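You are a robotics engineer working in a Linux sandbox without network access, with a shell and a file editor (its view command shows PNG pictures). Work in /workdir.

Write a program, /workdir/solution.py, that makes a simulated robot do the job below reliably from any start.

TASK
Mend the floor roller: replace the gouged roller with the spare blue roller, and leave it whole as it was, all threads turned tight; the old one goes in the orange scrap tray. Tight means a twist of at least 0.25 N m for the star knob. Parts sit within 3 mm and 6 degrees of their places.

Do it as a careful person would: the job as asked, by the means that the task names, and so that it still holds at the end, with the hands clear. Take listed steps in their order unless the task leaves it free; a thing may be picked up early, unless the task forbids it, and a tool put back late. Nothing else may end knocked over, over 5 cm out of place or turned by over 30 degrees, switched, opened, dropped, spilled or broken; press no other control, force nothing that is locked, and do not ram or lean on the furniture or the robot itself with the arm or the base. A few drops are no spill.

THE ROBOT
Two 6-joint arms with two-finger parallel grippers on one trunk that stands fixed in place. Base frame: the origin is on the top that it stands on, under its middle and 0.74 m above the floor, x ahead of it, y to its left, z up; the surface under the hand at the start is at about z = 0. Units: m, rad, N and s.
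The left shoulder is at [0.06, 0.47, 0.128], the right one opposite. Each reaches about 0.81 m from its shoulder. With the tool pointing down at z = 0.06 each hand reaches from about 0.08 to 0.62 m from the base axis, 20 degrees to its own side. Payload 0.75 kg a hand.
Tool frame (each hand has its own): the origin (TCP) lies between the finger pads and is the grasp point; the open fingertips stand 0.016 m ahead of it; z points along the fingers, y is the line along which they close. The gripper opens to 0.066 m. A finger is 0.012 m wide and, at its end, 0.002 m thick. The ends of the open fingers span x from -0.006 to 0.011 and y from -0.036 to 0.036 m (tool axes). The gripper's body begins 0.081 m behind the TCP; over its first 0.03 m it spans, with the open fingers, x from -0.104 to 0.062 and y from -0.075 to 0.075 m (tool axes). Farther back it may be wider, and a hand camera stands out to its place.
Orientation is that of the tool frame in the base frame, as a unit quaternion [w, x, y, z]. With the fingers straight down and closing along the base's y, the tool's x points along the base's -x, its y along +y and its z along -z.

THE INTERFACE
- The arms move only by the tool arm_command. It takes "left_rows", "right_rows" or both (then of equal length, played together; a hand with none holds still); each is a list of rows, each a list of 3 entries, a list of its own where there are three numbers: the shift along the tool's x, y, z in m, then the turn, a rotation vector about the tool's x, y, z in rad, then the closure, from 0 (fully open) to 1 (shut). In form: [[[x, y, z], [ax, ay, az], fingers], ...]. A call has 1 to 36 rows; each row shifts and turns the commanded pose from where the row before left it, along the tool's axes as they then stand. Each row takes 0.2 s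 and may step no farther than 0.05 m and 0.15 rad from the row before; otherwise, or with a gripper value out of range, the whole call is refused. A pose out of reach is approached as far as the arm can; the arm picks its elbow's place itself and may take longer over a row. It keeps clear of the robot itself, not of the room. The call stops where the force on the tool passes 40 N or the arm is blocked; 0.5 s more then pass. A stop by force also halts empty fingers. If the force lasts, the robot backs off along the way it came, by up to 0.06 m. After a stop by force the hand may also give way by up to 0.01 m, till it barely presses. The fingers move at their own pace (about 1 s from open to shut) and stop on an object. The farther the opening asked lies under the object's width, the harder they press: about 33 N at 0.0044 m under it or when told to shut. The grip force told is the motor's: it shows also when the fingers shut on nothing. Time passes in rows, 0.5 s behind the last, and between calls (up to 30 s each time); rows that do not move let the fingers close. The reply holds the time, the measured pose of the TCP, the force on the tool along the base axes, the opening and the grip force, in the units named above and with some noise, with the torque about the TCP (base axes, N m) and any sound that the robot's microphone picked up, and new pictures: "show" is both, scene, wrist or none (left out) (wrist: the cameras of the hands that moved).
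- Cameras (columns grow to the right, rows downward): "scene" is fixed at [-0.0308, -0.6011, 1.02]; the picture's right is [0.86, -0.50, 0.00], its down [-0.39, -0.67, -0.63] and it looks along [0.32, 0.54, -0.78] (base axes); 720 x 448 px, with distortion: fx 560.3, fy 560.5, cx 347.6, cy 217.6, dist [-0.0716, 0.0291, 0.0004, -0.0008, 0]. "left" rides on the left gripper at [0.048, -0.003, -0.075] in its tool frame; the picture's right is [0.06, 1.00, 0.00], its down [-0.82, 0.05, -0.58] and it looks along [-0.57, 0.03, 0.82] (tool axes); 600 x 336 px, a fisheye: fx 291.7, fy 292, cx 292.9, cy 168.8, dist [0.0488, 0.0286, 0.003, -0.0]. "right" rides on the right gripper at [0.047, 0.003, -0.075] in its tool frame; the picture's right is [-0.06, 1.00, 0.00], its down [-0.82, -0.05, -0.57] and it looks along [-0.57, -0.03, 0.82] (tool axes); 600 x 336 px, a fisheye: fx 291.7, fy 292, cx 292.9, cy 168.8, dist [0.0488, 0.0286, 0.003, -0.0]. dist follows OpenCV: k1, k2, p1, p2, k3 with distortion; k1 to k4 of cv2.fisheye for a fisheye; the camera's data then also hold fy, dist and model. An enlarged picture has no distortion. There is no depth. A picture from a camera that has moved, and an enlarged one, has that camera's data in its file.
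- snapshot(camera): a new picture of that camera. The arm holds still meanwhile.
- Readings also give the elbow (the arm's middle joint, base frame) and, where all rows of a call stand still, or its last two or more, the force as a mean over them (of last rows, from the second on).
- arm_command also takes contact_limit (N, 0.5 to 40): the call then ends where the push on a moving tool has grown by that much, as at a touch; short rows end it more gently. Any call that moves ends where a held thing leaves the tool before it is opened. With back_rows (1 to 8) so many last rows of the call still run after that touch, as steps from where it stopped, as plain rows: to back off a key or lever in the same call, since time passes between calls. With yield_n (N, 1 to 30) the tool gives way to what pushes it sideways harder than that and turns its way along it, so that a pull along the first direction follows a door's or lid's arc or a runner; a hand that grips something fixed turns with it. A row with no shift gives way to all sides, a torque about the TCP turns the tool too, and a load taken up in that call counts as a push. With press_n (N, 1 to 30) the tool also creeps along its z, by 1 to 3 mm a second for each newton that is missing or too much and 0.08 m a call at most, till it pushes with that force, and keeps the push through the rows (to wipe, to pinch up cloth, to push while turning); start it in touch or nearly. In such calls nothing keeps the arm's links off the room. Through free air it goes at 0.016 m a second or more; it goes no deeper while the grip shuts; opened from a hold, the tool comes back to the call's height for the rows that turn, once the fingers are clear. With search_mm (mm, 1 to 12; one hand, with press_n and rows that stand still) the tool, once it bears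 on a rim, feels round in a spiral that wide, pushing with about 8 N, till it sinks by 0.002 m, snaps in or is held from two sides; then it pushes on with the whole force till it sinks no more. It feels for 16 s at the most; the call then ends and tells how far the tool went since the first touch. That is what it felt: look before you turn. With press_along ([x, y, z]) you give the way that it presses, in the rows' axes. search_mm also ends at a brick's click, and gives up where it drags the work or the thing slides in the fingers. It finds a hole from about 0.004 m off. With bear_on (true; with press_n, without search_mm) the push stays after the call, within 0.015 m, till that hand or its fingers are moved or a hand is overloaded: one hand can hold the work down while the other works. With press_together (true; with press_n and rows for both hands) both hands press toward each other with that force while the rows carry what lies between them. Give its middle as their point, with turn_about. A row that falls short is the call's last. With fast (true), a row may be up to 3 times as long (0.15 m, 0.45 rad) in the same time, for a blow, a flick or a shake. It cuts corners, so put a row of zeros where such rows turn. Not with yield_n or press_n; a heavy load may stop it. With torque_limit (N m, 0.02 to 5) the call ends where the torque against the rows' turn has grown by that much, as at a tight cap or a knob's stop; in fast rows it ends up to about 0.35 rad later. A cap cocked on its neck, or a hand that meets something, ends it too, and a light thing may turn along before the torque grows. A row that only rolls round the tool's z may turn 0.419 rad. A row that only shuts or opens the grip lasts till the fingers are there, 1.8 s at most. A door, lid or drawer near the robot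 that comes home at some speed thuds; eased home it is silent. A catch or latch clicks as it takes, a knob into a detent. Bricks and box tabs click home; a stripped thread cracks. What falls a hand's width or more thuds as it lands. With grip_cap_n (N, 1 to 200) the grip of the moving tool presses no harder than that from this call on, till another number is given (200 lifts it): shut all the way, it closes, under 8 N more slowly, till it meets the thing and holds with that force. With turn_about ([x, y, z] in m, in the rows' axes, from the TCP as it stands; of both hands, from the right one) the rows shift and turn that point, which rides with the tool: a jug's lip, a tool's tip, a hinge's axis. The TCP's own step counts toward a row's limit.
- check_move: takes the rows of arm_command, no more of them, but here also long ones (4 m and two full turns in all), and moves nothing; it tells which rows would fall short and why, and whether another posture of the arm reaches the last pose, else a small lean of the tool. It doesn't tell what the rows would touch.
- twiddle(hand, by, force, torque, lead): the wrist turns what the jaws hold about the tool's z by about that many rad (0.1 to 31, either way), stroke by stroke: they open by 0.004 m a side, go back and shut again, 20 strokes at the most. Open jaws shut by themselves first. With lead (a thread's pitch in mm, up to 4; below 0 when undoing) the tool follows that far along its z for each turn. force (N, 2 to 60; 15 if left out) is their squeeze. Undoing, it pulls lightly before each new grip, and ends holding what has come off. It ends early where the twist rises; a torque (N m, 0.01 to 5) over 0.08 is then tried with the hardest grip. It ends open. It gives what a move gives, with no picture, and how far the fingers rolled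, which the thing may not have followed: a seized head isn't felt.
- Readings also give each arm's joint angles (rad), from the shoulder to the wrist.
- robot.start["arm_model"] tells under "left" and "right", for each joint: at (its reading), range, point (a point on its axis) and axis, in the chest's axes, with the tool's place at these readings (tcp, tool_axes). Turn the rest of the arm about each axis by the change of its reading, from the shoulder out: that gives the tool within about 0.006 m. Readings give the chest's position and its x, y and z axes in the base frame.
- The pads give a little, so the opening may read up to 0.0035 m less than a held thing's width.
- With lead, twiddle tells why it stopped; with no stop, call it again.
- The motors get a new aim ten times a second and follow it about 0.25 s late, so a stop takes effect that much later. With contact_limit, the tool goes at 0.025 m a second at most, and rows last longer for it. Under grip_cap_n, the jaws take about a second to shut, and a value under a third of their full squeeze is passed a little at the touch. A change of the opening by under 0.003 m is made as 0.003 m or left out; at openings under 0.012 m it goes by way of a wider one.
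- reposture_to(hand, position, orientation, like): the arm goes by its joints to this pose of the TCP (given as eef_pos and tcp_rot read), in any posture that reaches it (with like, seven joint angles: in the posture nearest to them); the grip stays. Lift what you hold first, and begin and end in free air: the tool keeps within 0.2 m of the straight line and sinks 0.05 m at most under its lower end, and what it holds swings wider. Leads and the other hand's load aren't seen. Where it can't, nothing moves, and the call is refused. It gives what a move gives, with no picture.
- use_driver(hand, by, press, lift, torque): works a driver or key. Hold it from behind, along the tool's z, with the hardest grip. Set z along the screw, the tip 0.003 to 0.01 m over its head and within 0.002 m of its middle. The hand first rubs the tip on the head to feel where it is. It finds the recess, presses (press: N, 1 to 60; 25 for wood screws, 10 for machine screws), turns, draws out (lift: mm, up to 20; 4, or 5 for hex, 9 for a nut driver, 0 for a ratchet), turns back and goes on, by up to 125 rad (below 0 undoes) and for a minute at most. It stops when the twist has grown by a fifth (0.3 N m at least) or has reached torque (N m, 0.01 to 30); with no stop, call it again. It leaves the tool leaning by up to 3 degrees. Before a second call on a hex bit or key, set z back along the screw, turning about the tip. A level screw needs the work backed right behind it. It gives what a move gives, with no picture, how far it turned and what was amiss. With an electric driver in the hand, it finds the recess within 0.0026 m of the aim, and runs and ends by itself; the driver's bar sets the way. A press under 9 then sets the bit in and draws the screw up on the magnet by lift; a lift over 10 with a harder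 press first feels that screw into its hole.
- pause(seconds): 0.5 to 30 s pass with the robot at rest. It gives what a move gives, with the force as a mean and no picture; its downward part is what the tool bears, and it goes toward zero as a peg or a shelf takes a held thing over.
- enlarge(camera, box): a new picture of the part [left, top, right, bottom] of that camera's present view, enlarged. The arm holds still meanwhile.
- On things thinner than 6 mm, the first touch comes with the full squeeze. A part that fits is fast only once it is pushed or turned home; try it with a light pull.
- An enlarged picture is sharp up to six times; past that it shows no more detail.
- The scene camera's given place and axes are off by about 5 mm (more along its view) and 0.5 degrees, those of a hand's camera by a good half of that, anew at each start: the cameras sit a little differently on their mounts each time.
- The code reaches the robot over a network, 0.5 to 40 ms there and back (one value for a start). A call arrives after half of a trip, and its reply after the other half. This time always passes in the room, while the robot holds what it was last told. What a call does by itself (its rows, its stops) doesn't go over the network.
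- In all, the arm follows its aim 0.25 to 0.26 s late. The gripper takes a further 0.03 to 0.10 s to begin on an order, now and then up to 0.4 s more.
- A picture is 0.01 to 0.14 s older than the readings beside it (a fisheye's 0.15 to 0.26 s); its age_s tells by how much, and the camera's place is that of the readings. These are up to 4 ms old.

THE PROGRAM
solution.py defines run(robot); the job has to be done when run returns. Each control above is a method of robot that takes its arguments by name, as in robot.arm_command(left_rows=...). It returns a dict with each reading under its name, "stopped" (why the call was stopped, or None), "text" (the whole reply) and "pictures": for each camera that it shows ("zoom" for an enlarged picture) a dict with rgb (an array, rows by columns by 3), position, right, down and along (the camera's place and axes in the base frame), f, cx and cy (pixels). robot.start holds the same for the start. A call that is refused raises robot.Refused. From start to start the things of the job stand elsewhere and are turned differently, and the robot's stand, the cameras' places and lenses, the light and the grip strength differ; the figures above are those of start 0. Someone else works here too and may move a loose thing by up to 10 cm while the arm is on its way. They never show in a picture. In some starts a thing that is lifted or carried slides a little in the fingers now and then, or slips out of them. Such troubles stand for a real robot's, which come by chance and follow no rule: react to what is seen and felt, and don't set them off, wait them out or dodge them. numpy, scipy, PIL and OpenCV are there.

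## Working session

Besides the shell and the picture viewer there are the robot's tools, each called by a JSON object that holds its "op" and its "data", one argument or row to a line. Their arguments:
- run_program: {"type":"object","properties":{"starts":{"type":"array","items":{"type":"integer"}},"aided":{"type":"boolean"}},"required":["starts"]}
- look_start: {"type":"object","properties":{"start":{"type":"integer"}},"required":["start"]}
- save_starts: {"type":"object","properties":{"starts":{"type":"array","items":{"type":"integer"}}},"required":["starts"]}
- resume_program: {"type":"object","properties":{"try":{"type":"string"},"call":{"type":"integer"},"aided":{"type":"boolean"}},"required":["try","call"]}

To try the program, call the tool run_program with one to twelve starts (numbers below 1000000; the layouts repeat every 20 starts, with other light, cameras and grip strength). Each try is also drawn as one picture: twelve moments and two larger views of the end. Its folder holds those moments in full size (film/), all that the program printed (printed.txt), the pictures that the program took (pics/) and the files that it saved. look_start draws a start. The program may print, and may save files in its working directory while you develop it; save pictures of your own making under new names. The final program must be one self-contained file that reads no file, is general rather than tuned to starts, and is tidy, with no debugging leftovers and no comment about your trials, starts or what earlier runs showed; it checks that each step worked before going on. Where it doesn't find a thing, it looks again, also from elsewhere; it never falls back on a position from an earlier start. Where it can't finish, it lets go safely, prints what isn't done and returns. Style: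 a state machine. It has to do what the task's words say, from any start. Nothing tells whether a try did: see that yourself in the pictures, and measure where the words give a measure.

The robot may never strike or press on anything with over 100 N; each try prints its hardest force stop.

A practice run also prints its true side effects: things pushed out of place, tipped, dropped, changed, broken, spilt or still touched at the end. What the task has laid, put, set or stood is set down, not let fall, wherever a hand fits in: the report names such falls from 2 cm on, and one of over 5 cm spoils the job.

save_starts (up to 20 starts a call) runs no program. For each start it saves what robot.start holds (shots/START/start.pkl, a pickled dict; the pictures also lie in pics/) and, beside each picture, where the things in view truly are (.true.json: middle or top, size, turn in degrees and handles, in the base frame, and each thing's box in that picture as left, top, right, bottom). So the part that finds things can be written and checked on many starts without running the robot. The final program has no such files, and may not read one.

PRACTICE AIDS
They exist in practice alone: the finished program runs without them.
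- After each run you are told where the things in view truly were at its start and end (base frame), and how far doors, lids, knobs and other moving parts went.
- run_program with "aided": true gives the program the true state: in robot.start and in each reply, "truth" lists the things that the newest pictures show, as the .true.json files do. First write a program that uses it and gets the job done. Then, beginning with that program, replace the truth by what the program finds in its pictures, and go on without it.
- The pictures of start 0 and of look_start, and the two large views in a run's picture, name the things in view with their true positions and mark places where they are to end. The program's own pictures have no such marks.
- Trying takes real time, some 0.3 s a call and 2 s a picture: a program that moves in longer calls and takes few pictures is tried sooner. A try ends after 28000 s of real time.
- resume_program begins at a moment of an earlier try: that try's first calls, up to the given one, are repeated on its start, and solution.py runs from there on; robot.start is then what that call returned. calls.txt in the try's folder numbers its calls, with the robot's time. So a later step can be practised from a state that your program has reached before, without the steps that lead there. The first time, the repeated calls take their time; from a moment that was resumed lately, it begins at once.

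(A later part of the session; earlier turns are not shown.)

```bash
cd /workdir && ls && cat dev/build.sh && wc -l src/*.py
```

```text
__pycache__
dev
pics
runs
shots
solution.py
src
src_bak_017
src_bak_020
src_bak_021
src_bak_022
src_bak_025
src_bak_028
start0
#!/bin/bash
# build.sh [extra main file] : dev build ; build.sh final : clean build
cd /workdir
if [ "$1" = final ]; then cat src/*.py > solution.py
elif [ -n "$1" ]; then cat src/*.py "$@" dev/debug.py > solution.py
else cat src/*.py dev/debug.py > solution.py; fi
python3 -m py_compile solution.py && wc -l solution.py
    98 src/a_geometry.py
   293 src/b_vision.py
    69 src/c_kinematics.py
    59 src/d_shapes.py
   284 src/e_arm.py
   134 src/f_table.py
   106 src/g_parts.py
   110 src/h_room.py
   303 src/i_place.py
   619 src/j_job.py
  2075 total
```

```bash
cd /workdir && dev/build.sh final && sed -n 1,420p solution.py
```

```text
2075 solution.py
"""Mends the floor roller: takes off the star knob, side plate, outer roller and spacer, puts the gouged roller in the
scrap tray, and builds the stack up again with the spare.

Things are found by their colours in wide pictures, and then exactly by fitting their shapes to the edges in enlarged
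ones. Each look at the roller's jig also refines what is known of the errors in the arms' readings. `Job` is the state
machine; `Workplace` keeps what is known, and `Arm` drives an arm.
"""
import contextlib
import dataclasses
import functools
import itertools
import math
import operator

import cv2
import numpy as np
from scipy.spatial import ConvexHull
from scipy.spatial.transform import Rotation

MM = 0.001
DEG = math.pi / 180
UP = np.array([0.0, 0.0, 1.0])
FIRST, SCORE = operator.itemgetter(0), operator.attrgetter('score')


# ---------------------------------------------------------------- poses (4 x 4 matrices)

def pose(position=(0, 0, 0), rotation=None):
    out = np.eye(4)
    out[:3, 3] = position
    if rotation is not None:
        out[:3, :3] = rotation
    return out


def spin(vector):
    return cv2.Rodrigues(np.asarray(vector, float))[0]


def spin_vector(rotation):
    return Rotation.from_matrix(rotation).as_rotvec()


def placed(x, y, z=0.0, yaw=0.0):
    return pose((x, y, z), spin(UP * yaw))


def inverse(frame):
    return pose(-frame[:3, :3].T @ frame[:3, 3], frame[:3, :3].T)


def carry(frame, points):
    return np.asarray(points, float) @ frame[:3, :3].T + frame[:3, 3]


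def nudge(twist):
    """The pose of a small shift and turn, given as six numbers."""
    return pose(twist[:3], spin(twist[3:]))


def difference(a, b):
    """The twist that leads from pose a to pose b, in a's axes."""
    step = inverse(a) @ b
    return np.concatenate([step[:3, 3], spin_vector(step[:3, :3])])


def skew(v):
    return np.array([[0, -v[2], v[1]], [v[2], 0, -v[0]], [-v[1], v[0], 0]])


def adjoint(frame):
    """Takes a twist given in a frame's own axes to the axes that the frame is given in."""
    out = np.zeros((6, 6))
    out[:3, :3] = out[3:, 3:] = frame[:3, :3]
    out[:3, 3:] = skew(frame[:3, 3]) @ frame[:3, :3]
    return out


def spread(shift, turn, about=(0, 0, 0)):
    """Covariance of a twist from the standard deviations of its shift and of its turn about a point."""
    root = adjoint(pose(about)) * np.concatenate([np.broadcast_to(shift, 3), np.broadcast_to(turn, 3)])
    return root @ root.T


def shifted(frame, shift):
    return pose(frame[:3, 3] + shift, frame[:3, :3])


def wrap(angle, period=2 * math.pi):
    return (angle + period / 2) % period - period / 2


def yaw_of(frame):
    return math.atan2(frame[1, 0], frame[0, 0])


def unit(v):
    return v / np.maximum(np.linalg.norm(v, axis=-1, keepdims=True), 1e-12)


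# ---------------------------------------------------------------- pictures

# How a material differs from what lies round it, as weights on log(red, green, blue).
CONTRAST = {'blue': (-0.7, 0.0, 0.7), 'unblue': (0.7, 0.0, -0.7), 'bright': (0.5, 0.5, 0.5),
            'dark': (-0.8, -0.5, -0.2), 'orange': (0.8, 0.2, -0.5), 'any': None}
LOOKS = list(CONTRAST)


class View:
    """A picture with its lens."""

    def __init__(self, picture):
        self.rgb = np.asarray(picture['rgb'])
        self.size = np.array(self.rgb.shape[1::-1])
        axes = np.column_stack([picture[k] for k in ('right', 'down', 'along')])
        self.told = pose(picture['position'], Rotation.from_matrix(axes).as_matrix())
        self.focal = np.array([picture['f'], picture.get('fy', picture['f'])])
        self.centre = np.array([picture['cx'], picture['cy']])
        self.fisheye = picture.get('model') == 'fisheye'
        self.lens = np.asarray(picture.get('dist', np.zeros(5)), float)
        smooth = cv2.GaussianBlur(self.rgb.astype(np.float32), (0, 0), 0.9)
        self.log = np.log(smooth + 0.25 * float(np.median(smooth)) + 6)

    def project(self, points):
        """Pixels of points given in the camera's axes."""
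        k = self.lens
        off = np.hypot(points[..., 0], points[..., 1]) + 1e-9
        if self.fisheye:
            a = np.minimum(np.arctan2(off, points[..., 2]), 1.6)
            radius = a * (1 + k[0] * a ** 2 + k[1] * a ** 4 + k[2] * a ** 6 + k[3] * a ** 8)
        else:
            a = off / np.maximum(points[..., 2], 1e-4)
            near = np.minimum(a, 1.2)
            radius = a * (1 + k[0] * near ** 2 + k[1] * near ** 4)
        return self.centre + self.focal * points[..., :2] * (radius / off)[..., None]

    def rays(self, pixels):
        """Directions, in the camera's axes, of pixels."""
        flat = (np.asarray(pixels, float) - self.centre) / self.focal
        angles = np.linspace(0, 1.45, 600)
        along = np.column_stack([np.sin(angles), 0 * angles, np.cos(angles)])
        table = (self.project(along)[:, 0] - self.centre[0]) / self.focal[0]
        a = np.interp(np.linalg.norm(flat, axis=-1), table, angles)[..., None]
        return np.concatenate([unit(flat) * np.sin(a), np.cos(a)], axis=-1)

    def inside(self, pixels, margin=3):
        return np.all((pixels >= margin) & (pixels <= self.size - 1 - margin), axis=-1)

    def sample(self, pixels):
        """Log colours at pixels."""
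        flat = pixels.reshape(len(pixels), -1, 2).astype(np.float32)
        out = cv2.remap(self.log, flat, None, cv2.INTER_LINEAR, borderMode=cv2.BORDER_REPLICATE)
        return out.reshape(pixels.shape[:-1] + (3,))


def contrast(step, look):
    """How well a change of colour (inner less outer side) suits a material's edge."""
    weights = CONTRAST[look]
    if weights is None:
        grey = step.mean(axis=-1, keepdims=True)
        return np.linalg.norm(step - 0.6 * grey, axis=-1) * 1.2
    return np.maximum(step @ np.array(weights, np.float32), 0)


# ---------------------------------------------------------------- shapes

class Solid:
    """A convex solid. It hides what lies behind it; with a look, its edges are sought in pictures."""

    def __init__(self, corners, look=None, creases=False):
        self.corners = np.asarray(corners, float)
        self.look, self.creases = look, creases
        hull = ConvexHull(self.corners)
        self.planes = np.unique(hull.equations.round(6), axis=0)
        self.middle = self.corners.mean(axis=0)
        self.radius = np.linalg.norm(self.corners - self.middle, axis=1).max()
        face, side = np.nonzero(hull.neighbors > np.arange(len(hull.simplices))[:, None])
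        ends = np.column_stack([hull.simplices[face, (side + 1) % 3], hull.simplices[face, (side + 2) % 3]])
        normals = np.stack([hull.equations[face, :3], hull.equations[hull.neighbors[face, side], :3]], axis=1)
        bend = np.sum(normals[:, 0] * normals[:, 1], axis=1)
        real = bend < 0.99999
        self.ends, self.normals, self.sharp = self.corners[ends[real]], normals[real], bend[real] < 0.3

    def edges(self, eye):
        """Its visible edges: their ends, the way out of the solid, and their look."""
        front = np.einsum('nij,nj->ni', self.normals, eye - self.ends[:, 0]) > 0
        outline = front[:, 0] != front[:, 1]
        found = [(self.ends[outline], self.normals[outline].sum(axis=1), self.look)]
        if self.creases:
            crease = front.all(axis=1) & self.sharp
            found.append((self.ends[crease], self.normals[crease, 0] - self.normals[crease, 1], 'any'))
        return found

    def hides(self, eye, points, grow=-0.2 * MM):
        way = points - eye
        reach = np.clip(way @ (self.middle - eye) / np.sum(way * way, axis=1), 0, 1)
        near = np.linalg.norm(eye + way * reach[:, None] - self.middle, axis=1) < self.radius + abs(grow)
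        hidden = np.zeros(len(points), bool)
        if near.any():
            rate = way[near] @ self.planes[:, :3].T
            rate[np.abs(rate) < 1e-12] = 1e-12
            cross = (grow - self.planes[:, 3] - self.planes[:, :3] @ eye) / rate
            enter = np.where(rate < 0, cross, 0).max(axis=1)
            leave = np.where(rate > 0, cross, 1).min(axis=1)
            hidden[near] = enter < np.minimum(leave, 1)
        return hidden


class Mark:
    """A closed line on an upper face, such as the rim of a hole; its look is that of its inner side."""

    def __init__(self, points, look):
        self.corners = np.asarray(points, float)
        self.look = look
        self.ends = np.stack([self.corners, np.roll(self.corners, -1, axis=0)], axis=1)

    def edges(self, eye):
        count = len(self.ends) if eye[2] > self.corners[0, 2] else 0
        outward = self.ends.mean(axis=1) - self.corners.mean(axis=0)
        return [(self.ends[:count], unit(outward[:count]), self.look)]

    def hides(self, eye, points, grow=0.0):
        return np.zeros(len(points), bool)


def ring(radius, z, x=0.0, y=0.0, count=40):
    a = np.linspace(0, 2 * math.pi, count, endpoint=False)
    return np.column_stack([x + radius * np.cos(a), y + radius * np.sin(a), np.full(count, z)])


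def cylinder(radius, low, high, chamfer=0.0, x=0.0, count=40):
    rings = [(radius, low + chamfer), (radius, high - chamfer)]
    if chamfer:
        rings += [(radius - chamfer, low), (radius - chamfer, high)]
    return np.vstack([ring(r, z, x, 0.0, count) for r, z in rings])


def block(xs, ys, zs):
    return np.array([[x, y, z] for x in xs for y in ys for z in zs])


# ---------------------------------------------------------------- fitting a shape to a picture

class Outline:
    """Points along the edges of a shape that a camera should see, with the shape at `frame` in its axes.

    `others` lists (shape, frame in the camera's axes, margin) for what else may hide it."""

    def __init__(self, view, shape, frame, others=(), spacing=5.0):
        eye = inverse(frame)[:3, 3]
        found = [(ends, out, look, index) for index, solid in enumerate(shape) if solid.look
                 for ends, out, look in solid.edges(eye) if len(ends)]
        ends, out = (np.concatenate([f[k] for f in found]) for k in (0, 1))
        look = np.concatenate([np.full(len(f[0]), LOOKS.index(f[2])) for f in found])
        owner = np.concatenate([np.full(len(f[0]), f[3]) for f in found])
        pieces = np.ceil(np.linalg.norm(ends[:, 1] - ends[:, 0], axis=1) / (6 * MM)).astype(int)
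        edge = np.repeat(np.arange(len(ends)), pieces)
        part = np.arange(len(edge)) - np.repeat(np.cumsum(pieces) - pieces, pieces)
        step = (ends[edge, 1] - ends[edge, 0]) / pieces[edge, None]
        begin = ends[edge, 0] + step * part[:, None]
        a, b = view.project(carry(frame, begin)), view.project(carry(frame, begin + step))
        length = np.linalg.norm(b - a, axis=1) * (view.inside(a, -40) & view.inside(b, -40))
        total = np.cumsum(length)
        at = np.arange(spacing / 2, total[-1], spacing)
        pick = np.searchsorted(total, at)
        points = begin[pick] + step[pick] * (1 - (total[pick] - at) / length[pick])[:, None]
        edge = edge[pick]
        seen = carry(frame, points)
        keep = view.inside(view.project(seen))
        for index, solid in enumerate(shape):
            test = keep & (owner[edge] != index)
            keep[test] = ~solid.hides(eye, points[test])
        for other, where, margin in others:
            back = inverse(where)
            for solid in other:
                keep[keep] = ~solid.hides(back[:3, 3], carry(back, seen[keep]), margin)
        self.view, self.points, edge = view, points[keep], edge[keep]
        self.along, self.out = unit(ends[edge, 1] - ends[edge, 0]), out[edge]
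        self.look, self.owner = look[edge], owner[edge]

    def lay(self, frame):
        """Pixels, outward normals and the pixels' derivatives by a twist of the shape."""
        seen, tiny = carry(frame, self.points), 1e-5
        pixels = self.view.project(seen)
        by_shift = np.stack([self.view.project(seen + tiny * axis) - pixels for axis in frame[:3, :3].T], axis=2) / tiny
        tangent = unit(np.einsum('nij,nj->ni', by_shift, self.along))
        normals = np.column_stack([-tangent[:, 1], tangent[:, 0]])
        normals *= np.where(np.einsum('ni,nij,nj->n', normals, by_shift, self.out) < 0, -1, 1)[:, None]
        return pixels, normals, np.concatenate([by_shift, np.cross(self.points[:, None], by_shift)], axis=2)

    def match(self, pixels, normals, width):
        """For each point, the offset of the likeliest edge across it, and that edge's strength (0 to 1)."""
        offsets = np.arange(-math.ceil(2.5 * width) - 2, math.ceil(2.5 * width) + 3)
        tangent = np.column_stack([normals[:, 1], -normals[:, 0]])
        line = pixels[:, None] + normals[:, None] * offsets[:, None]
        colours = sum(self.view.sample(line + tangent[:, None] * t) for t in (-2.0, 0.0, 2.0)) / 3
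        steps, offsets = colours[:, :-2] - colours[:, 2:], offsets[1:-1]
        answer = np.zeros(steps.shape[:2])
        for index in np.unique(self.look):
            answer[self.look == index] = contrast(steps[self.look == index], LOOKS[index])
        left, mid, right = answer[:, :-2], answer[:, 1:-1], answer[:, 2:]
        strength = mid ** 2 / (mid ** 2 + 0.07 ** 2) * ((mid >= left) & (mid > right))
        place = offsets[1:-1] + np.clip(0.5 * (left - right) / np.minimum(left + right - 2 * mid, -1e-6), -0.5, 0.5)
        best = np.argmax(strength * np.sqrt(mid) * np.exp(-0.5 * (place / width) ** 2), axis=1)
        rows = np.arange(len(best))
        return place[rows, best], strength[rows, best]


class Fit:
    """Where a shape was found: its frame in the camera's axes, the information (inverse covariance) of a twist of
    it, and the share of its outline that lies on edges."""

    def __init__(self, frame, information=np.zeros((6, 6)), score=0.0, count=0):
        self.frame, self.information, self.score, self.count = frame, information, score, count


def refine(view, shape, frame, prior, covariance, others=(), widths=(4, 3, 2, 1.5, 1.2, 1.2)):
    """Pulls the shape's outline from `frame` onto the picture's edges, held loosely to the prior."""
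    stiffness = np.linalg.inv(covariance)
    for turn, width in enumerate(widths):
        if turn % 2 == 0:
            outline = Outline(view, shape, frame, others)
            count = len(outline.points)
            if count < 12:
                return Fit(frame)
        pixels, normals, slopes = outline.lay(frame)
        offset, strength = outline.match(pixels, normals, width)
        rows = np.einsum('ni,nij->nj', normals, slopes)
        pull, step = difference(frame, prior), np.zeros(6)
        for _ in range(4):
            weight = strength / (1 + ((offset - rows @ step) / (0.6 * width)) ** 2) ** 2
            information = (rows.T * weight) @ rows * min(1.0, 80 / count) / 0.6 ** 2
            step = np.linalg.solve(information + stiffness,
                                   (rows.T * weight) @ offset * min(1.0, 80 / count) / 0.6 ** 2 + stiffness @ pull)
        frame = frame @ nudge(step)
    score = float(np.mean(strength * np.exp(-0.5 * ((offset - rows @ step) / 1.2) ** 2)))
    return Fit(frame, information, score, count)


def edge_maps(view, looks, reach):
    """Edge strength by look and direction (16 of them), smeared over `reach` pixels, at half size."""
    small = cv2.resize(view.log, None, fx=0.5, fy=0.5, interpolation=cv2.INTER_AREA)
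    dx, dy = (cv2.Sobel(small, cv2.CV_32F, *order, scale=0.25) for order in ((1, 0), (0, 1)))
    size = max(1, round(reach / 2))
    disc = cv2.getStructuringElement(cv2.MORPH_ELLIPSE, (2 * size + 1,) * 2)
    maps = np.zeros((len(LOOKS), 16) + small.shape[:2], np.float32)
    for index in looks:
        answers = np.stack([contrast(-dx * math.cos(a) - dy * math.sin(a), LOOKS[index])
                            for a in np.arange(16) * math.pi / 8])
        answers *= (answers / (answers.max(axis=0) + 1e-6)) ** 8
        for direction, answer in enumerate(answers):
            strength = (answer ** 2 / (answer ** 2 + 0.12 ** 2)).astype(np.float32)
            maps[index, direction] = cv2.GaussianBlur(cv2.dilate(strength, disc), (0, 0), 0.7 * size)
    return maps


def locate(view, shape, prior, covariance, others=()):
    """Finds a shape whose frame in the camera's axes is known as roughly as `covariance` says."""
    outline = Outline(view, shape, prior, others)
    if len(outline.points) < 12:
        return Fit(prior)
    slopes = outline.lay(prior)[2]
    blur = math.sqrt(np.mean(np.einsum('nij,jk,nik->n', slopes, covariance, slopes)))
    guesses = [prior]
    if blur > 3:
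        outline = Outline(view, shape, prior, others, spacing=5.0 * max(1, len(outline.points) / 160))
        pixels, normals, slopes = outline.lay(prior)
        direction = np.round(np.arctan2(normals[:, 1], normals[:, 0]) * 8 / math.pi).astype(int) % 16
        maps = edge_maps(view, np.unique(outline.look), np.clip(blur / 8, 2, 5))
        slopes, root = slopes.reshape(-1, 6).astype(np.float32), np.linalg.cholesky(covariance)
        chance = np.random.default_rng(0)

        def rate(draws):
            at = ((pixels.astype(np.float32).ravel() + (draws @ root.T).astype(np.float32) @ slopes.T) / 2).astype(int)
            u, v = np.clip(at[:, 0::2], 0, maps.shape[3] - 1), np.clip(at[:, 1::2], 0, maps.shape[2] - 1)
            return maps[outline.look, direction, v, u].mean(axis=1) - 0.002 * np.sum(draws ** 2, axis=1)

        draws = chance.normal(size=(int(np.clip(150 * blur, 1000, 8000)), 6)) * 1.2
        draws = draws[np.argsort(-rate(draws))[:16]]
        for scale in np.geomspace(0.5, min(0.1, 2 / blur), 7):
            trials = draws[:, None] + chance.normal(size=(len(draws), 80, 6)) * scale
            trials[:, 0] = draws
            marks = rate(trials.reshape(-1, 6)).reshape(len(draws), -1)
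            draws = trials[np.arange(len(draws)), marks.argmax(axis=1)]
        twists = []
        for twist in draws[np.argsort(-marks.max(axis=1))] @ root.T:
            if len(twists) < 3 and all(np.abs(slopes @ (twist - t)).mean() > 2 for t in twists):
                twists.append(twist)
        guesses += [prior @ nudge(twist) for twist in twists]
    fits = [refine(view, shape, guess, prior, covariance, others) for guess in guesses]
    return max(fits, key=SCORE)


# ---------------------------------------------------------------- the arm's joints

class Chain:
    """An arm's six joints: base turn, shoulder, elbow, forearm roll, wrist bend, hand roll."""

    def __init__(self, start, name):
        model = start['arm_model'][name]
        point = np.array(model['point']) + start['chest position']
        self.side = 1 if point[1, 1] > 0 else -1
        self.shoulder = point[1]
        self.limits = np.array(model['range'])[[0, 1, 3, 4, 5, 6]]
        self.upper = float(np.linalg.norm(point[3] - point[1]))
        self.fore = float(np.linalg.norm(point[5] - point[3]))
        self.hand = float(np.linalg.norm(np.array(model['tcp']) + start['chest position'] - point[5]))
        self.crook = math.acos((point[3, 2] - point[1, 2]) / self.upper) * self._leaning(point, model) - model['at'][1]

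    @staticmethod
    def _leaning(point, model):
        return np.sign(np.cross(model['axis'][1], UP) @ (point[3] - point[1]))

    def frames(self, q):
        """Tool pose, and a point on and the direction of each joint's axis."""
        def about_y(a):
            return np.array([[math.cos(a), 0, math.sin(a)], [0, 1, 0], [-math.sin(a), 0, math.cos(a)]])

        def about_z(a):
            return np.array([[math.cos(a), -math.sin(a), 0], [math.sin(a), math.cos(a), 0], [0, 0, 1]])
```

```bash
cd /workdir && sed -n 420,810p solution.py
```

```text
            return np.array([[math.cos(a), -math.sin(a), 0], [math.sin(a), math.cos(a), 0], [0, 0, 1]])

        turn = about_z(-self.side * q[0])
        elbow = self.shoulder + self.upper * (turn @ about_y(q[1] + self.crook))[:, 2]
        forearm = turn @ about_y(q[1] + q[2]) @ about_z(-self.side * q[3])
        wrist = elbow + self.fore * forearm[:, 2]
        tool = forearm @ about_y(q[4]) @ about_z(-self.side * q[5])
        points = np.array([self.shoulder, self.shoulder, elbow, wrist, wrist, wrist])
        axes = np.array([-self.side * UP, turn[:, 1], turn[:, 1], -self.side * forearm[:, 2], forearm[:, 1],
                         -self.side * tool[:, 2]])
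        return pose(wrist + self.hand * tool[:, 2], tool), points, axes

    def forward(self, q):
        return self.frames(q)[0]

    def jacobian(self, q):
        """Twist of the tool, in its own axes, by each joint."""
        tool, points, axes = self.frames(q)
        return np.vstack([(np.cross(axes, tool[:3, 3] - points) @ tool[:3, :3]).T, (axes @ tool[:3, :3]).T])

    def solve(self, tool, near=None):
        """Joint angles with the elbow up and the wrist bent forward; None where the pose is too far off."""
        way = tool[:3, 3] - self.hand * tool[:3, 2] - self.shoulder
        span = np.linalg.norm(way)
        if not 0.05 < span < self.upper + self.fore:
            return None
        base = -self.side * math.atan2(way[1], way[0])
        lift = math.acos((self.upper ** 2 + span ** 2 - self.fore ** 2) / (2 * self.upper * span))
        bend = math.pi - math.acos((self.upper ** 2 + self.fore ** 2 - span ** 2) / (2 * self.upper * self.fore))
        q = np.array([base, math.acos(way[2] / span) - lift - self.crook, bend + self.crook, 0, 0, 0])
        rest = self.forward(q)[:3, :3].T @ tool[:3, :3]
        q[3] = -self.side * math.atan2(rest[1, 2], rest[0, 2])
        q[4] = math.acos(np.clip(rest[2, 2], -1, 1))
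        q[5] = -self.side * math.atan2(rest[2, 1], -rest[2, 0])
        if near is not None:
            q[3::2] = near[3::2] + wrap(q[3::2] - near[3::2])
        return q

    def room(self, q):
        """How far (rad) a posture is from the joints' ends and from a nearly straight elbow or wrist."""
        return min((q - self.limits[:, 0]).min(), (self.limits[:, 1] - q).min(), q[2] - self.crook - 0.25, q[4] - 0.1)


# ---------------------------------------------------------------- the shapes of the work (m)

def knob_ring(z, inset=0.0):
    a = np.linspace(0, 2 * math.pi, 48, endpoint=False)
    radius = 0.0188 + 0.0012 * np.cos(6 * a) - inset
    return np.column_stack([radius * np.cos(a), radius * np.sin(a), np.full(48, z)])


def lying(points, z):
    """Turns an upright cylinder so that it lies along x at height z."""
    return points[:, ::-1] + [0, 0, z]


def moved(shape, frame, seen=True):
    """A copy of a shape at another place; one that is not seen only hides."""
    return [Solid(carry(frame, s.corners), s.look if seen else None, s.creases) if isinstance(s, Solid)
            else Mark(carry(frame, s.corners), s.look if seen else None) for s in shape]


PIN_X, BOARD_TOP, POST_TOP, PIN_TOP, STUD_TOP = 0.042, 0.0116, 0.211, 0.221, 0.230
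THREAD_TOP = 0.2267    # the knob's underside where its thread begins to bite
TRAY, TRAY_FLOOR, TRAY_RIM = (-0.075, 0.075, 0.06, 0.0), 0.004, 0.03

# Loose parts have their origin under the middle of the hole that takes the axle.
ROLLER = [Solid(cylinder(0.025, 0, 0.058, 0.002), 'blue'), Mark(ring(0.0068, 0.058, count=24), 'dark')]
SPACER = [Solid(cylinder(0.019, 0, 0.008, 0.0005), 'bright'), Mark(ring(0.0068, 0.008, count=24), 'any')]
PLATE = [Solid(block((-0.016, 0.058), (-0.016, 0.016), (0, 0.008)), 'any', True),
         Mark(ring(0.0046, 0.008, 0.0, count=24), 'any'), Mark(ring(0.0046, 0.008, PIN_X, count=24), 'any')]
KNOB = [Solid(np.vstack([knob_ring(0.0114, 0.0027), knob_ring(0.0141), knob_ring(0.0253), knob_ring(0.028, 0.0027)]),
              'any'),
        Solid(cylinder(0.0097, 0, 0.014, count=24), 'any')]

# The roller's frame in its wooden jig: origin on the table under the axle, x along the handle.
FRAME = [Solid(block((-0.045, 0.2), (-0.05, 0.05), (0, BOARD_TOP)), 'bright', True),
         Solid(block((-0.028, 0.05), (-0.029, 0.029), (0.011, 0.019))),
         Solid(block((0.038, 0.075), (-0.03, 0.03), (0.011, 0.052))),
         Solid(block((0.1597, 0.1803), (-0.029, 0.029), (0.011, 0.104))),
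         Solid(block((0.16, 0.18), (0.0115, 0.03), (0.011, 0.1284)), 'bright', True),
         Solid(block((0.16, 0.18), (-0.03, -0.0115), (0.011, 0.1284)), 'bright', True),
         Solid(lying(cylinder(0.011, 0.05, 0.22, count=24), 0.115), 'any'),
         Solid(lying(cylinder(0.018, 0.2, 0.315, count=16), 0.115)),
         Solid(block((0.034, 0.0577), (-0.0157, 0.0157), (0.012, POST_TOP)), 'any', True),
         Solid(cylinder(0.004, 0.21, PIN_TOP, 0.001, PIN_X, 24), 'any'),
         Solid(cylinder(0.006, 0.02, POST_TOP, 0.001, count=24), 'any'),
         Solid(cylinder(0.004, 0.209, STUD_TOP, 0.001, count=24), 'any'),
         Solid(cylinder(0.025, 0.02, 0.078, 0.002), 'blue'),
         Solid(cylinder(0.019, 0.078, 0.086, 0.0005), 'bright')]


def finger_shape(opening):
    """The two fingers in the tool's axes: the pointed ends, and the thick roots that only hide."""
    end = np.vstack([block((0.0086, -0.0011), (0, 0.0027), (0.016,)),
                     block((0.0196, -0.0213), (0.0056, 0.0276), (-0.04,))])
    root = np.array([[x, y, z] for y in (0.003, 0.05)
                     for x, z in ((0.023, -0.03), (0.032, -0.045), (0.032, -0.07), (-0.03, -0.07), (-0.019, -0.035))])
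    return [Solid((corners + [0, opening / 2, 0]) * [1, side, 1], look)
            for side in (1, -1) for corners, look in ((end, 'any'), (root, None))]


# ---------------------------------------------------------------- an arm

OPEN = 0.066


class Setback(Exception):
    """A step did not work out; the job is taken up again from a fresh look."""


def tool_axes(heading, tilt):
    """The tool leaning by `tilt` from straight down toward `heading`, with its camera on the upper side."""
    z = np.array([math.sin(tilt) * math.cos(heading), math.sin(tilt) * math.sin(heading), -math.cos(tilt)])
    y = np.array([math.sin(heading), -math.cos(heading), 0.0])
    return np.column_stack([np.cross(y, z), y, z])


def line(a, b, step, turn=0.1, about=(0, 0, 0)):
    """Poses from a (left out) to b, along which the tool's point `about` goes straight."""
    begin, end = carry(a, about), carry(b, about)
    twist = spin_vector(a[:3, :3].T @ b[:3, :3])
    count = max(1, math.ceil(max(np.linalg.norm(end - begin) / step, np.linalg.norm(twist) / turn)))
    return [pose(begin + (end - begin) * s, a[:3, :3] @ spin(twist * s)) @ pose(-np.asarray(about, float))
            for s in np.arange(1, count + 1) / count]


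class Friction:
    """The lead that each joint's aim needs, against the joint's sag and past its friction. Both grow with the
    weight that the joint bears; a Kalman filter for each joint refines the figures."""

    # For each joint, in mrad: sag, sag by the arm's lever, sag by a roller's lever, friction, friction by the lever.
    USUAL = np.array([[0.0, 0, 0, 2.6, 0], [1.1, -50, -4, 2.6, 30], [1.9, -36, -8, 1.5, 22],
                      [0.0, -41, -15, 2.6, 0], [0.0, -16, -20, 3.4, 0], [0.0, 0, 0, 2.9, 0]])
    DOUBT = np.array([1.5, 5, 4, 1.0, 4])
    SCATTER = (2.5, 3.0, 4.5, 4.0, 4.0, 5.0)
    SHARES = np.array([[0, 0, 0], [0.25, 0.55, 0.2], [0, 0.75, 0.25], [0, 0, 1], [0, 0, 1], [0, 0, 0]])

    def __init__(self, chain):
        self.chain = chain
        self.figures = self.USUAL.copy()
        self.covariance = np.tile(np.diag(self.DOUBT ** 2), (6, 1, 1))

    def terms(self, q, way, laden):
        tool, points, axes = self.chain.frames(q)
        weights = np.array([points[2], points[3], tool[:3, 3]])
        levers = np.cross(weights - points[:, None], axes[:, None]) @ UP
        lever = np.sum(levers * self.SHARES, axis=1)
        return np.column_stack([np.ones(6), lever, laden * levers[:, 2], way, way * np.abs(lever)])

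    def lead(self, q, way, laden):
        return np.sum(self.terms(q, np.broadcast_to(way, 6), laden) * self.figures, axis=1) * 1e-3

    def learn(self, q, way, laden, lead):
        surprises = np.clip((lead - self.lead(q, way, laden)) * 1e3, -10, 10)
        for joint, terms in enumerate(self.terms(q, way, laden)):
            if way[joint]:
                covariance = self.covariance[joint]
                covariance[0, 0] += 0.2
                gain = covariance @ terms / (terms @ covariance @ terms + self.SCATTER[joint] ** 2)
                self.figures[joint] += gain * surprises[joint]
                covariance -= np.outer(gain, terms @ covariance)


class Arm:
    """Drives one arm to true poses, allowing for the errors of its readings and for the friction of its joints.

    `errors` holds the joints' zero errors, their passing play, and a twist of the camera on its mount."""

    PLAY = np.array([0.08, 0.1, 0.1, 0.2, 0.15, 0.2]) * DEG

    def __init__(self, robot, name):
        self.robot, self.name = robot, name
        self.chain = Chain(robot.start, name)
        self.take(robot.start)
        self.command = self.read.copy()
        self.aim = self.q.copy()
        self.friction, self.way, self.in_step = Friction(self.chain), np.zeros(6), False
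        self.width = OPEN
        self.load, self.hold = None, None
        self.lens = View(robot.start['pictures'][name])
        self.told_mount = inverse(self.read) @ self.lens.told
        self.errors = np.zeros(18)
        self.seen_at = self.q.copy()

    def take(self, reply):
        w, x, y, z = reply[self.name + '_tcp_rot']
        self.read = pose(reply[self.name + '_eef_pos'], Rotation.from_quat([x, y, z, w]).as_matrix())
        q = np.array(reply[self.name + '_joint angles'])[[0, 1, 3, 4, 5, 6]]
        weight = np.array([10.0, 10, 10, 1, 1, 1])
        slopes = self.chain.jacobian(q) * weight[:, None]
        miss = difference(self.chain.forward(q), self.read) * weight
        self.q = q + np.linalg.solve(slopes.T @ slopes + np.eye(6), slopes.T @ miss)
        self.opening = reply[self.name + '_opening']
        self.squeeze = reply[self.name + '_gripper_force']
        self.force = np.array(reply[self.name + '_contact_force'])
        self.moment = np.array(reply[self.name + '_moment'])
        self.reply = reply

    @property
    def offsets(self):
        return self.errors[:6] + self.errors[6:12]

    @property
    def tool(self):
        return self.chain.forward(self.q + self.offsets)

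    @property
    def mount(self):
        return self.told_mount @ nudge(self.errors[12:])

    @property
    def camera(self):
        return self.tool @ self.mount

    @property
    def laden(self):
        return bool(self.load) and self.load.kind.shape is ROLLER

    def posture(self, tool, near=None):
        """The joint readings at which the tool truly has this pose."""
        q = self.chain.solve(tool, near)
        return None if q is None else q - self.offsets

    def play(self, aims, rest=0, **options):
        """Sends joint aims as rows, where a number in their place sets the fingers' opening."""
        rows, still = [], [0.0, 0.0, 0.0]
        for aim in aims:
            if np.isscalar(aim):
                self.width = float(np.clip(aim, 0, OPEN))
                rows.append([still, still, 1 - self.width / OPEN])
                continue
            for target in line(self.command, self.chain.forward(aim), 0.045, 0.4 if options.get('fast') else 0.145):
                step = difference(self.command, target).round(4)
                rows.append([step[:3].tolist(), step[3:].tolist(), 1 - self.width / OPEN])
                self.command = self.command @ nudge(step)
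            self.aim = aim
        rows += [[still, still, 1 - self.width / OPEN]] * rest
        self.in_step &= not options.get('fast')
        for first in range(0, len(rows), 36):
            self.take(self.robot.arm_command(**{self.name + '_rows': rows[first:first + 36]}, **options))
            if self.reply['stopped'] or 'out of reach' in self.reply['text']:
                self.aim, self.command, self.in_step = self.q.copy(), self.read.copy(), False
                return self.reply['stopped'] or 'out of reach'
        return None

    def reposture(self, q):
        """Goes to a posture by the robot's own means, which leaves the commanded pose exactly known."""
        aim = q + self.friction.lead(q, 0, self.laden)
        command = self.chain.forward(aim)
        x, y, z, w = Rotation.from_matrix(command[:3, :3]).as_quat()
        self.take(self.robot.reposture_to(hand=self.name, position=command[:3, 3].tolist(), orientation=[w, x, y, z],
                                          like=np.insert(aim, 2, 0).tolist()))
        self.in_step = not self.reply['stopped']
        self.aim, self.command = (aim, command) if self.in_step else (self.q.copy(), self.read.copy())

    def get_in_step(self):
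        """Stops and fast rows leave the commanded pose unsure; this settles it anew where the arm stands."""
        with contextlib.suppress(self.robot.Refused):
            self.reposture(self.q)

    def drive(self, postures, rest=0, **options):
        """Goes through postures, with each joint's aim ahead of it by the lead that overcomes its friction."""
        aims, last, lead = [], self.q, self.aim - self.q
        self.way = np.zeros(6)
        for q in postures:
            if not np.isscalar(q):
                going = np.abs(q - last) > 0.0006
                self.way = np.where(going, np.sign(q - last), self.way)
                last = np.where(going, q, last)
                back, forth = (self.friction.lead(last, way, self.laden) for way in (-1, 1))
                lead = np.where(going, np.where(self.way > 0, forth, back), np.clip(lead, back, forth))
            aims.append(q if np.isscalar(q) else last + lead)
        return self.play(aims, rest, **options)

    def postures(self, poses):
        """Postures for tool poses; finger openings among them are passed on."""
        out, last = [], self.q
        for item in poses:
            if not np.isscalar(item):
                item = last = self.posture(item, last)
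                if last is None or self.chain.room(last) < 0.02:
                    raise Setback('a pose is out of the %s arm\'s reach' % self.name)
            out.append(item)
        return out

    def follow(self, postures, rest=0, free=True, **options):
        """Drives through postures where nothing should stop the arm; in `free` air, it learns the joints' friction."""
        stopped = self.drive(postures, rest, **options)
        if stopped:
            raise Setback('the %s arm was stopped: %s' % (self.name, stopped))
        if free and self.in_step:
            self.friction.learn(self.q, self.way, self.laden, self.aim - self.q)

    def move(self, target, step=0.02, turn=0.1, rest=0, free=True, **options):
        """Moves the tool straight to a pose."""
        self.follow(self.postures(line(self.tool, target, step, turn)), rest, free, **options)

    def settle(self, target, within=1.1 * MM, point=(0, 0, 0), tries=3, free=True):
        """Corrects the pose in small steps until the tool's `point` is where the target has it."""
        for _ in range(tries):
            miss = difference(self.tool @ pose(point), target @ pose(point))
            askew = np.linalg.norm(miss[3:]) > 0.6 * DEG
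            if np.linalg.norm(miss[:3]) < within and not askew:
                break
            slopes = adjoint(pose(-np.asarray(point, float))) @ self.chain.jacobian(self.q + self.offsets)
            weight = np.array([1, 1, 1, 0.1, 0.1, 0.1])
            best = None
            for joints in ([0, 1, 2, 3, 4, 5],) if askew else ([0], [1], [2], [0, 1], [0, 2], [1, 2], [0, 1, 2]):
                weight[3:] = 0.1 if askew else 0.0
                step = np.zeros(6)
                rows = slopes[:, joints] * weight[:, None]
                step[joints] = np.linalg.solve(rows.T @ rows + 1e-5 * np.eye(len(joints)), rows.T @ (miss * weight))
                cost = np.linalg.norm((miss - slopes @ step) * weight) + 0.15 * MM * len(joints)
                if best is None or cost < best[0]:
                    best = cost, step
            self.follow([self.q + best[1]], free=free)

    def grip(self, width, **options):
        """Sets the fingers' opening."""
        self.play([width], **options)


# ---------------------------------------------------------------- what is known of arms and jig

class Calibration:
    """A Kalman filter over both arms' errors and the jig's place (x, y, z, yaw)."""

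    ZERO_ERRORS = np.array([1.0, 0.6, 0.7, 2.5, 2.0, 2.0]) * DEG

    def __init__(self, arms):
        self.arms = arms
        self.place = np.zeros(4)
        arm = np.concatenate([self.ZERO_ERRORS, Arm.PLAY, [2.2 * MM] * 3, [0.2 * DEG] * 3])
        self.covariance = np.diag(np.concatenate([arm, arm, [0.02, 0.02, 1 * MM, 5 * DEG]]) ** 2)

    @property
    def jig(self):
        return placed(*self.place)

    def state(self):
        return np.concatenate([arm.errors for arm in self.arms] + [self.place])

    def adopt(self, state):
        self.arms[0].errors, self.arms[1].errors, self.place = np.split(state.copy(), [18, 36])

    def age(self, arm):
        """The joints' play changes as the arm moves."""
        keep = math.exp(-0.05 - np.linalg.norm(arm.q - arm.seen_at) / 0.6)
        part = np.arange(6, 12) + 18 * self.arms.index(arm)
        arm.errors[6:12] *= keep
        self.covariance[part] *= keep
        self.covariance[:, part] *= keep
        self.covariance[part, part] += (1 - keep ** 2) * Arm.PLAY ** 2
        arm.seen_at = arm.q.copy()

    def slopes(self, predict):
        """A predicted frame, and its twist by each number of the state."""
        state, frame, out = self.state(), predict(), np.zeros((6, 40))
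        for index in range(40):
            self.adopt(state + 1e-6 * (np.arange(40) == index))
            out[:, index] = difference(frame, predict()) / 1e-6
        self.adopt(state)
        return frame, out

    def expect(self, predict):
        frame, slopes = self.slopes(predict)
        return frame, slopes @ self.covariance @ slopes.T

    def update(self, arm, predict, fit, floor):
        """Takes a fit in; where that belies what was known, the arm's joints are doubted anew."""
        noise = np.linalg.inv(fit.information + np.eye(6)) + floor
        before, joints = self.state(), np.arange(6) + 18 * self.arms.index(arm)
        frame, slopes = self.slopes(predict)
        surprise = difference(frame, fit.frame)
        for share in (0.03, 0.1, 0.3, 1):
            if surprise @ np.linalg.solve(slopes @ self.covariance @ slopes.T + noise, surprise) > 40:
                self.covariance[joints, joints] += (share * self.ZERO_ERRORS) ** 2
        for _ in range(3):
            frame, slopes = self.slopes(predict)
            gain = self.covariance @ slopes.T @ np.linalg.inv(slopes @ self.covariance @ slopes.T + noise)
            self.adopt(before + gain @ (difference(frame, fit.frame) + slopes @ (self.state() - before)))
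        self.covariance -= gain @ slopes @ self.covariance
        self.covariance = (self.covariance + self.covariance.T) / 2


# ---------------------------------------------------------------- the table from above

CELL = 0.005
GRID = np.stack(np.meshgrid(np.arange(-0.2, 0.7, CELL), np.arange(-0.7, 0.7, CELL), indexing='ij'), axis=-1)
MIDDLE = (np.abs(GRID[..., 0] - 0.2) < 0.25) & (np.abs(GRID[..., 1]) < 0.35)
```

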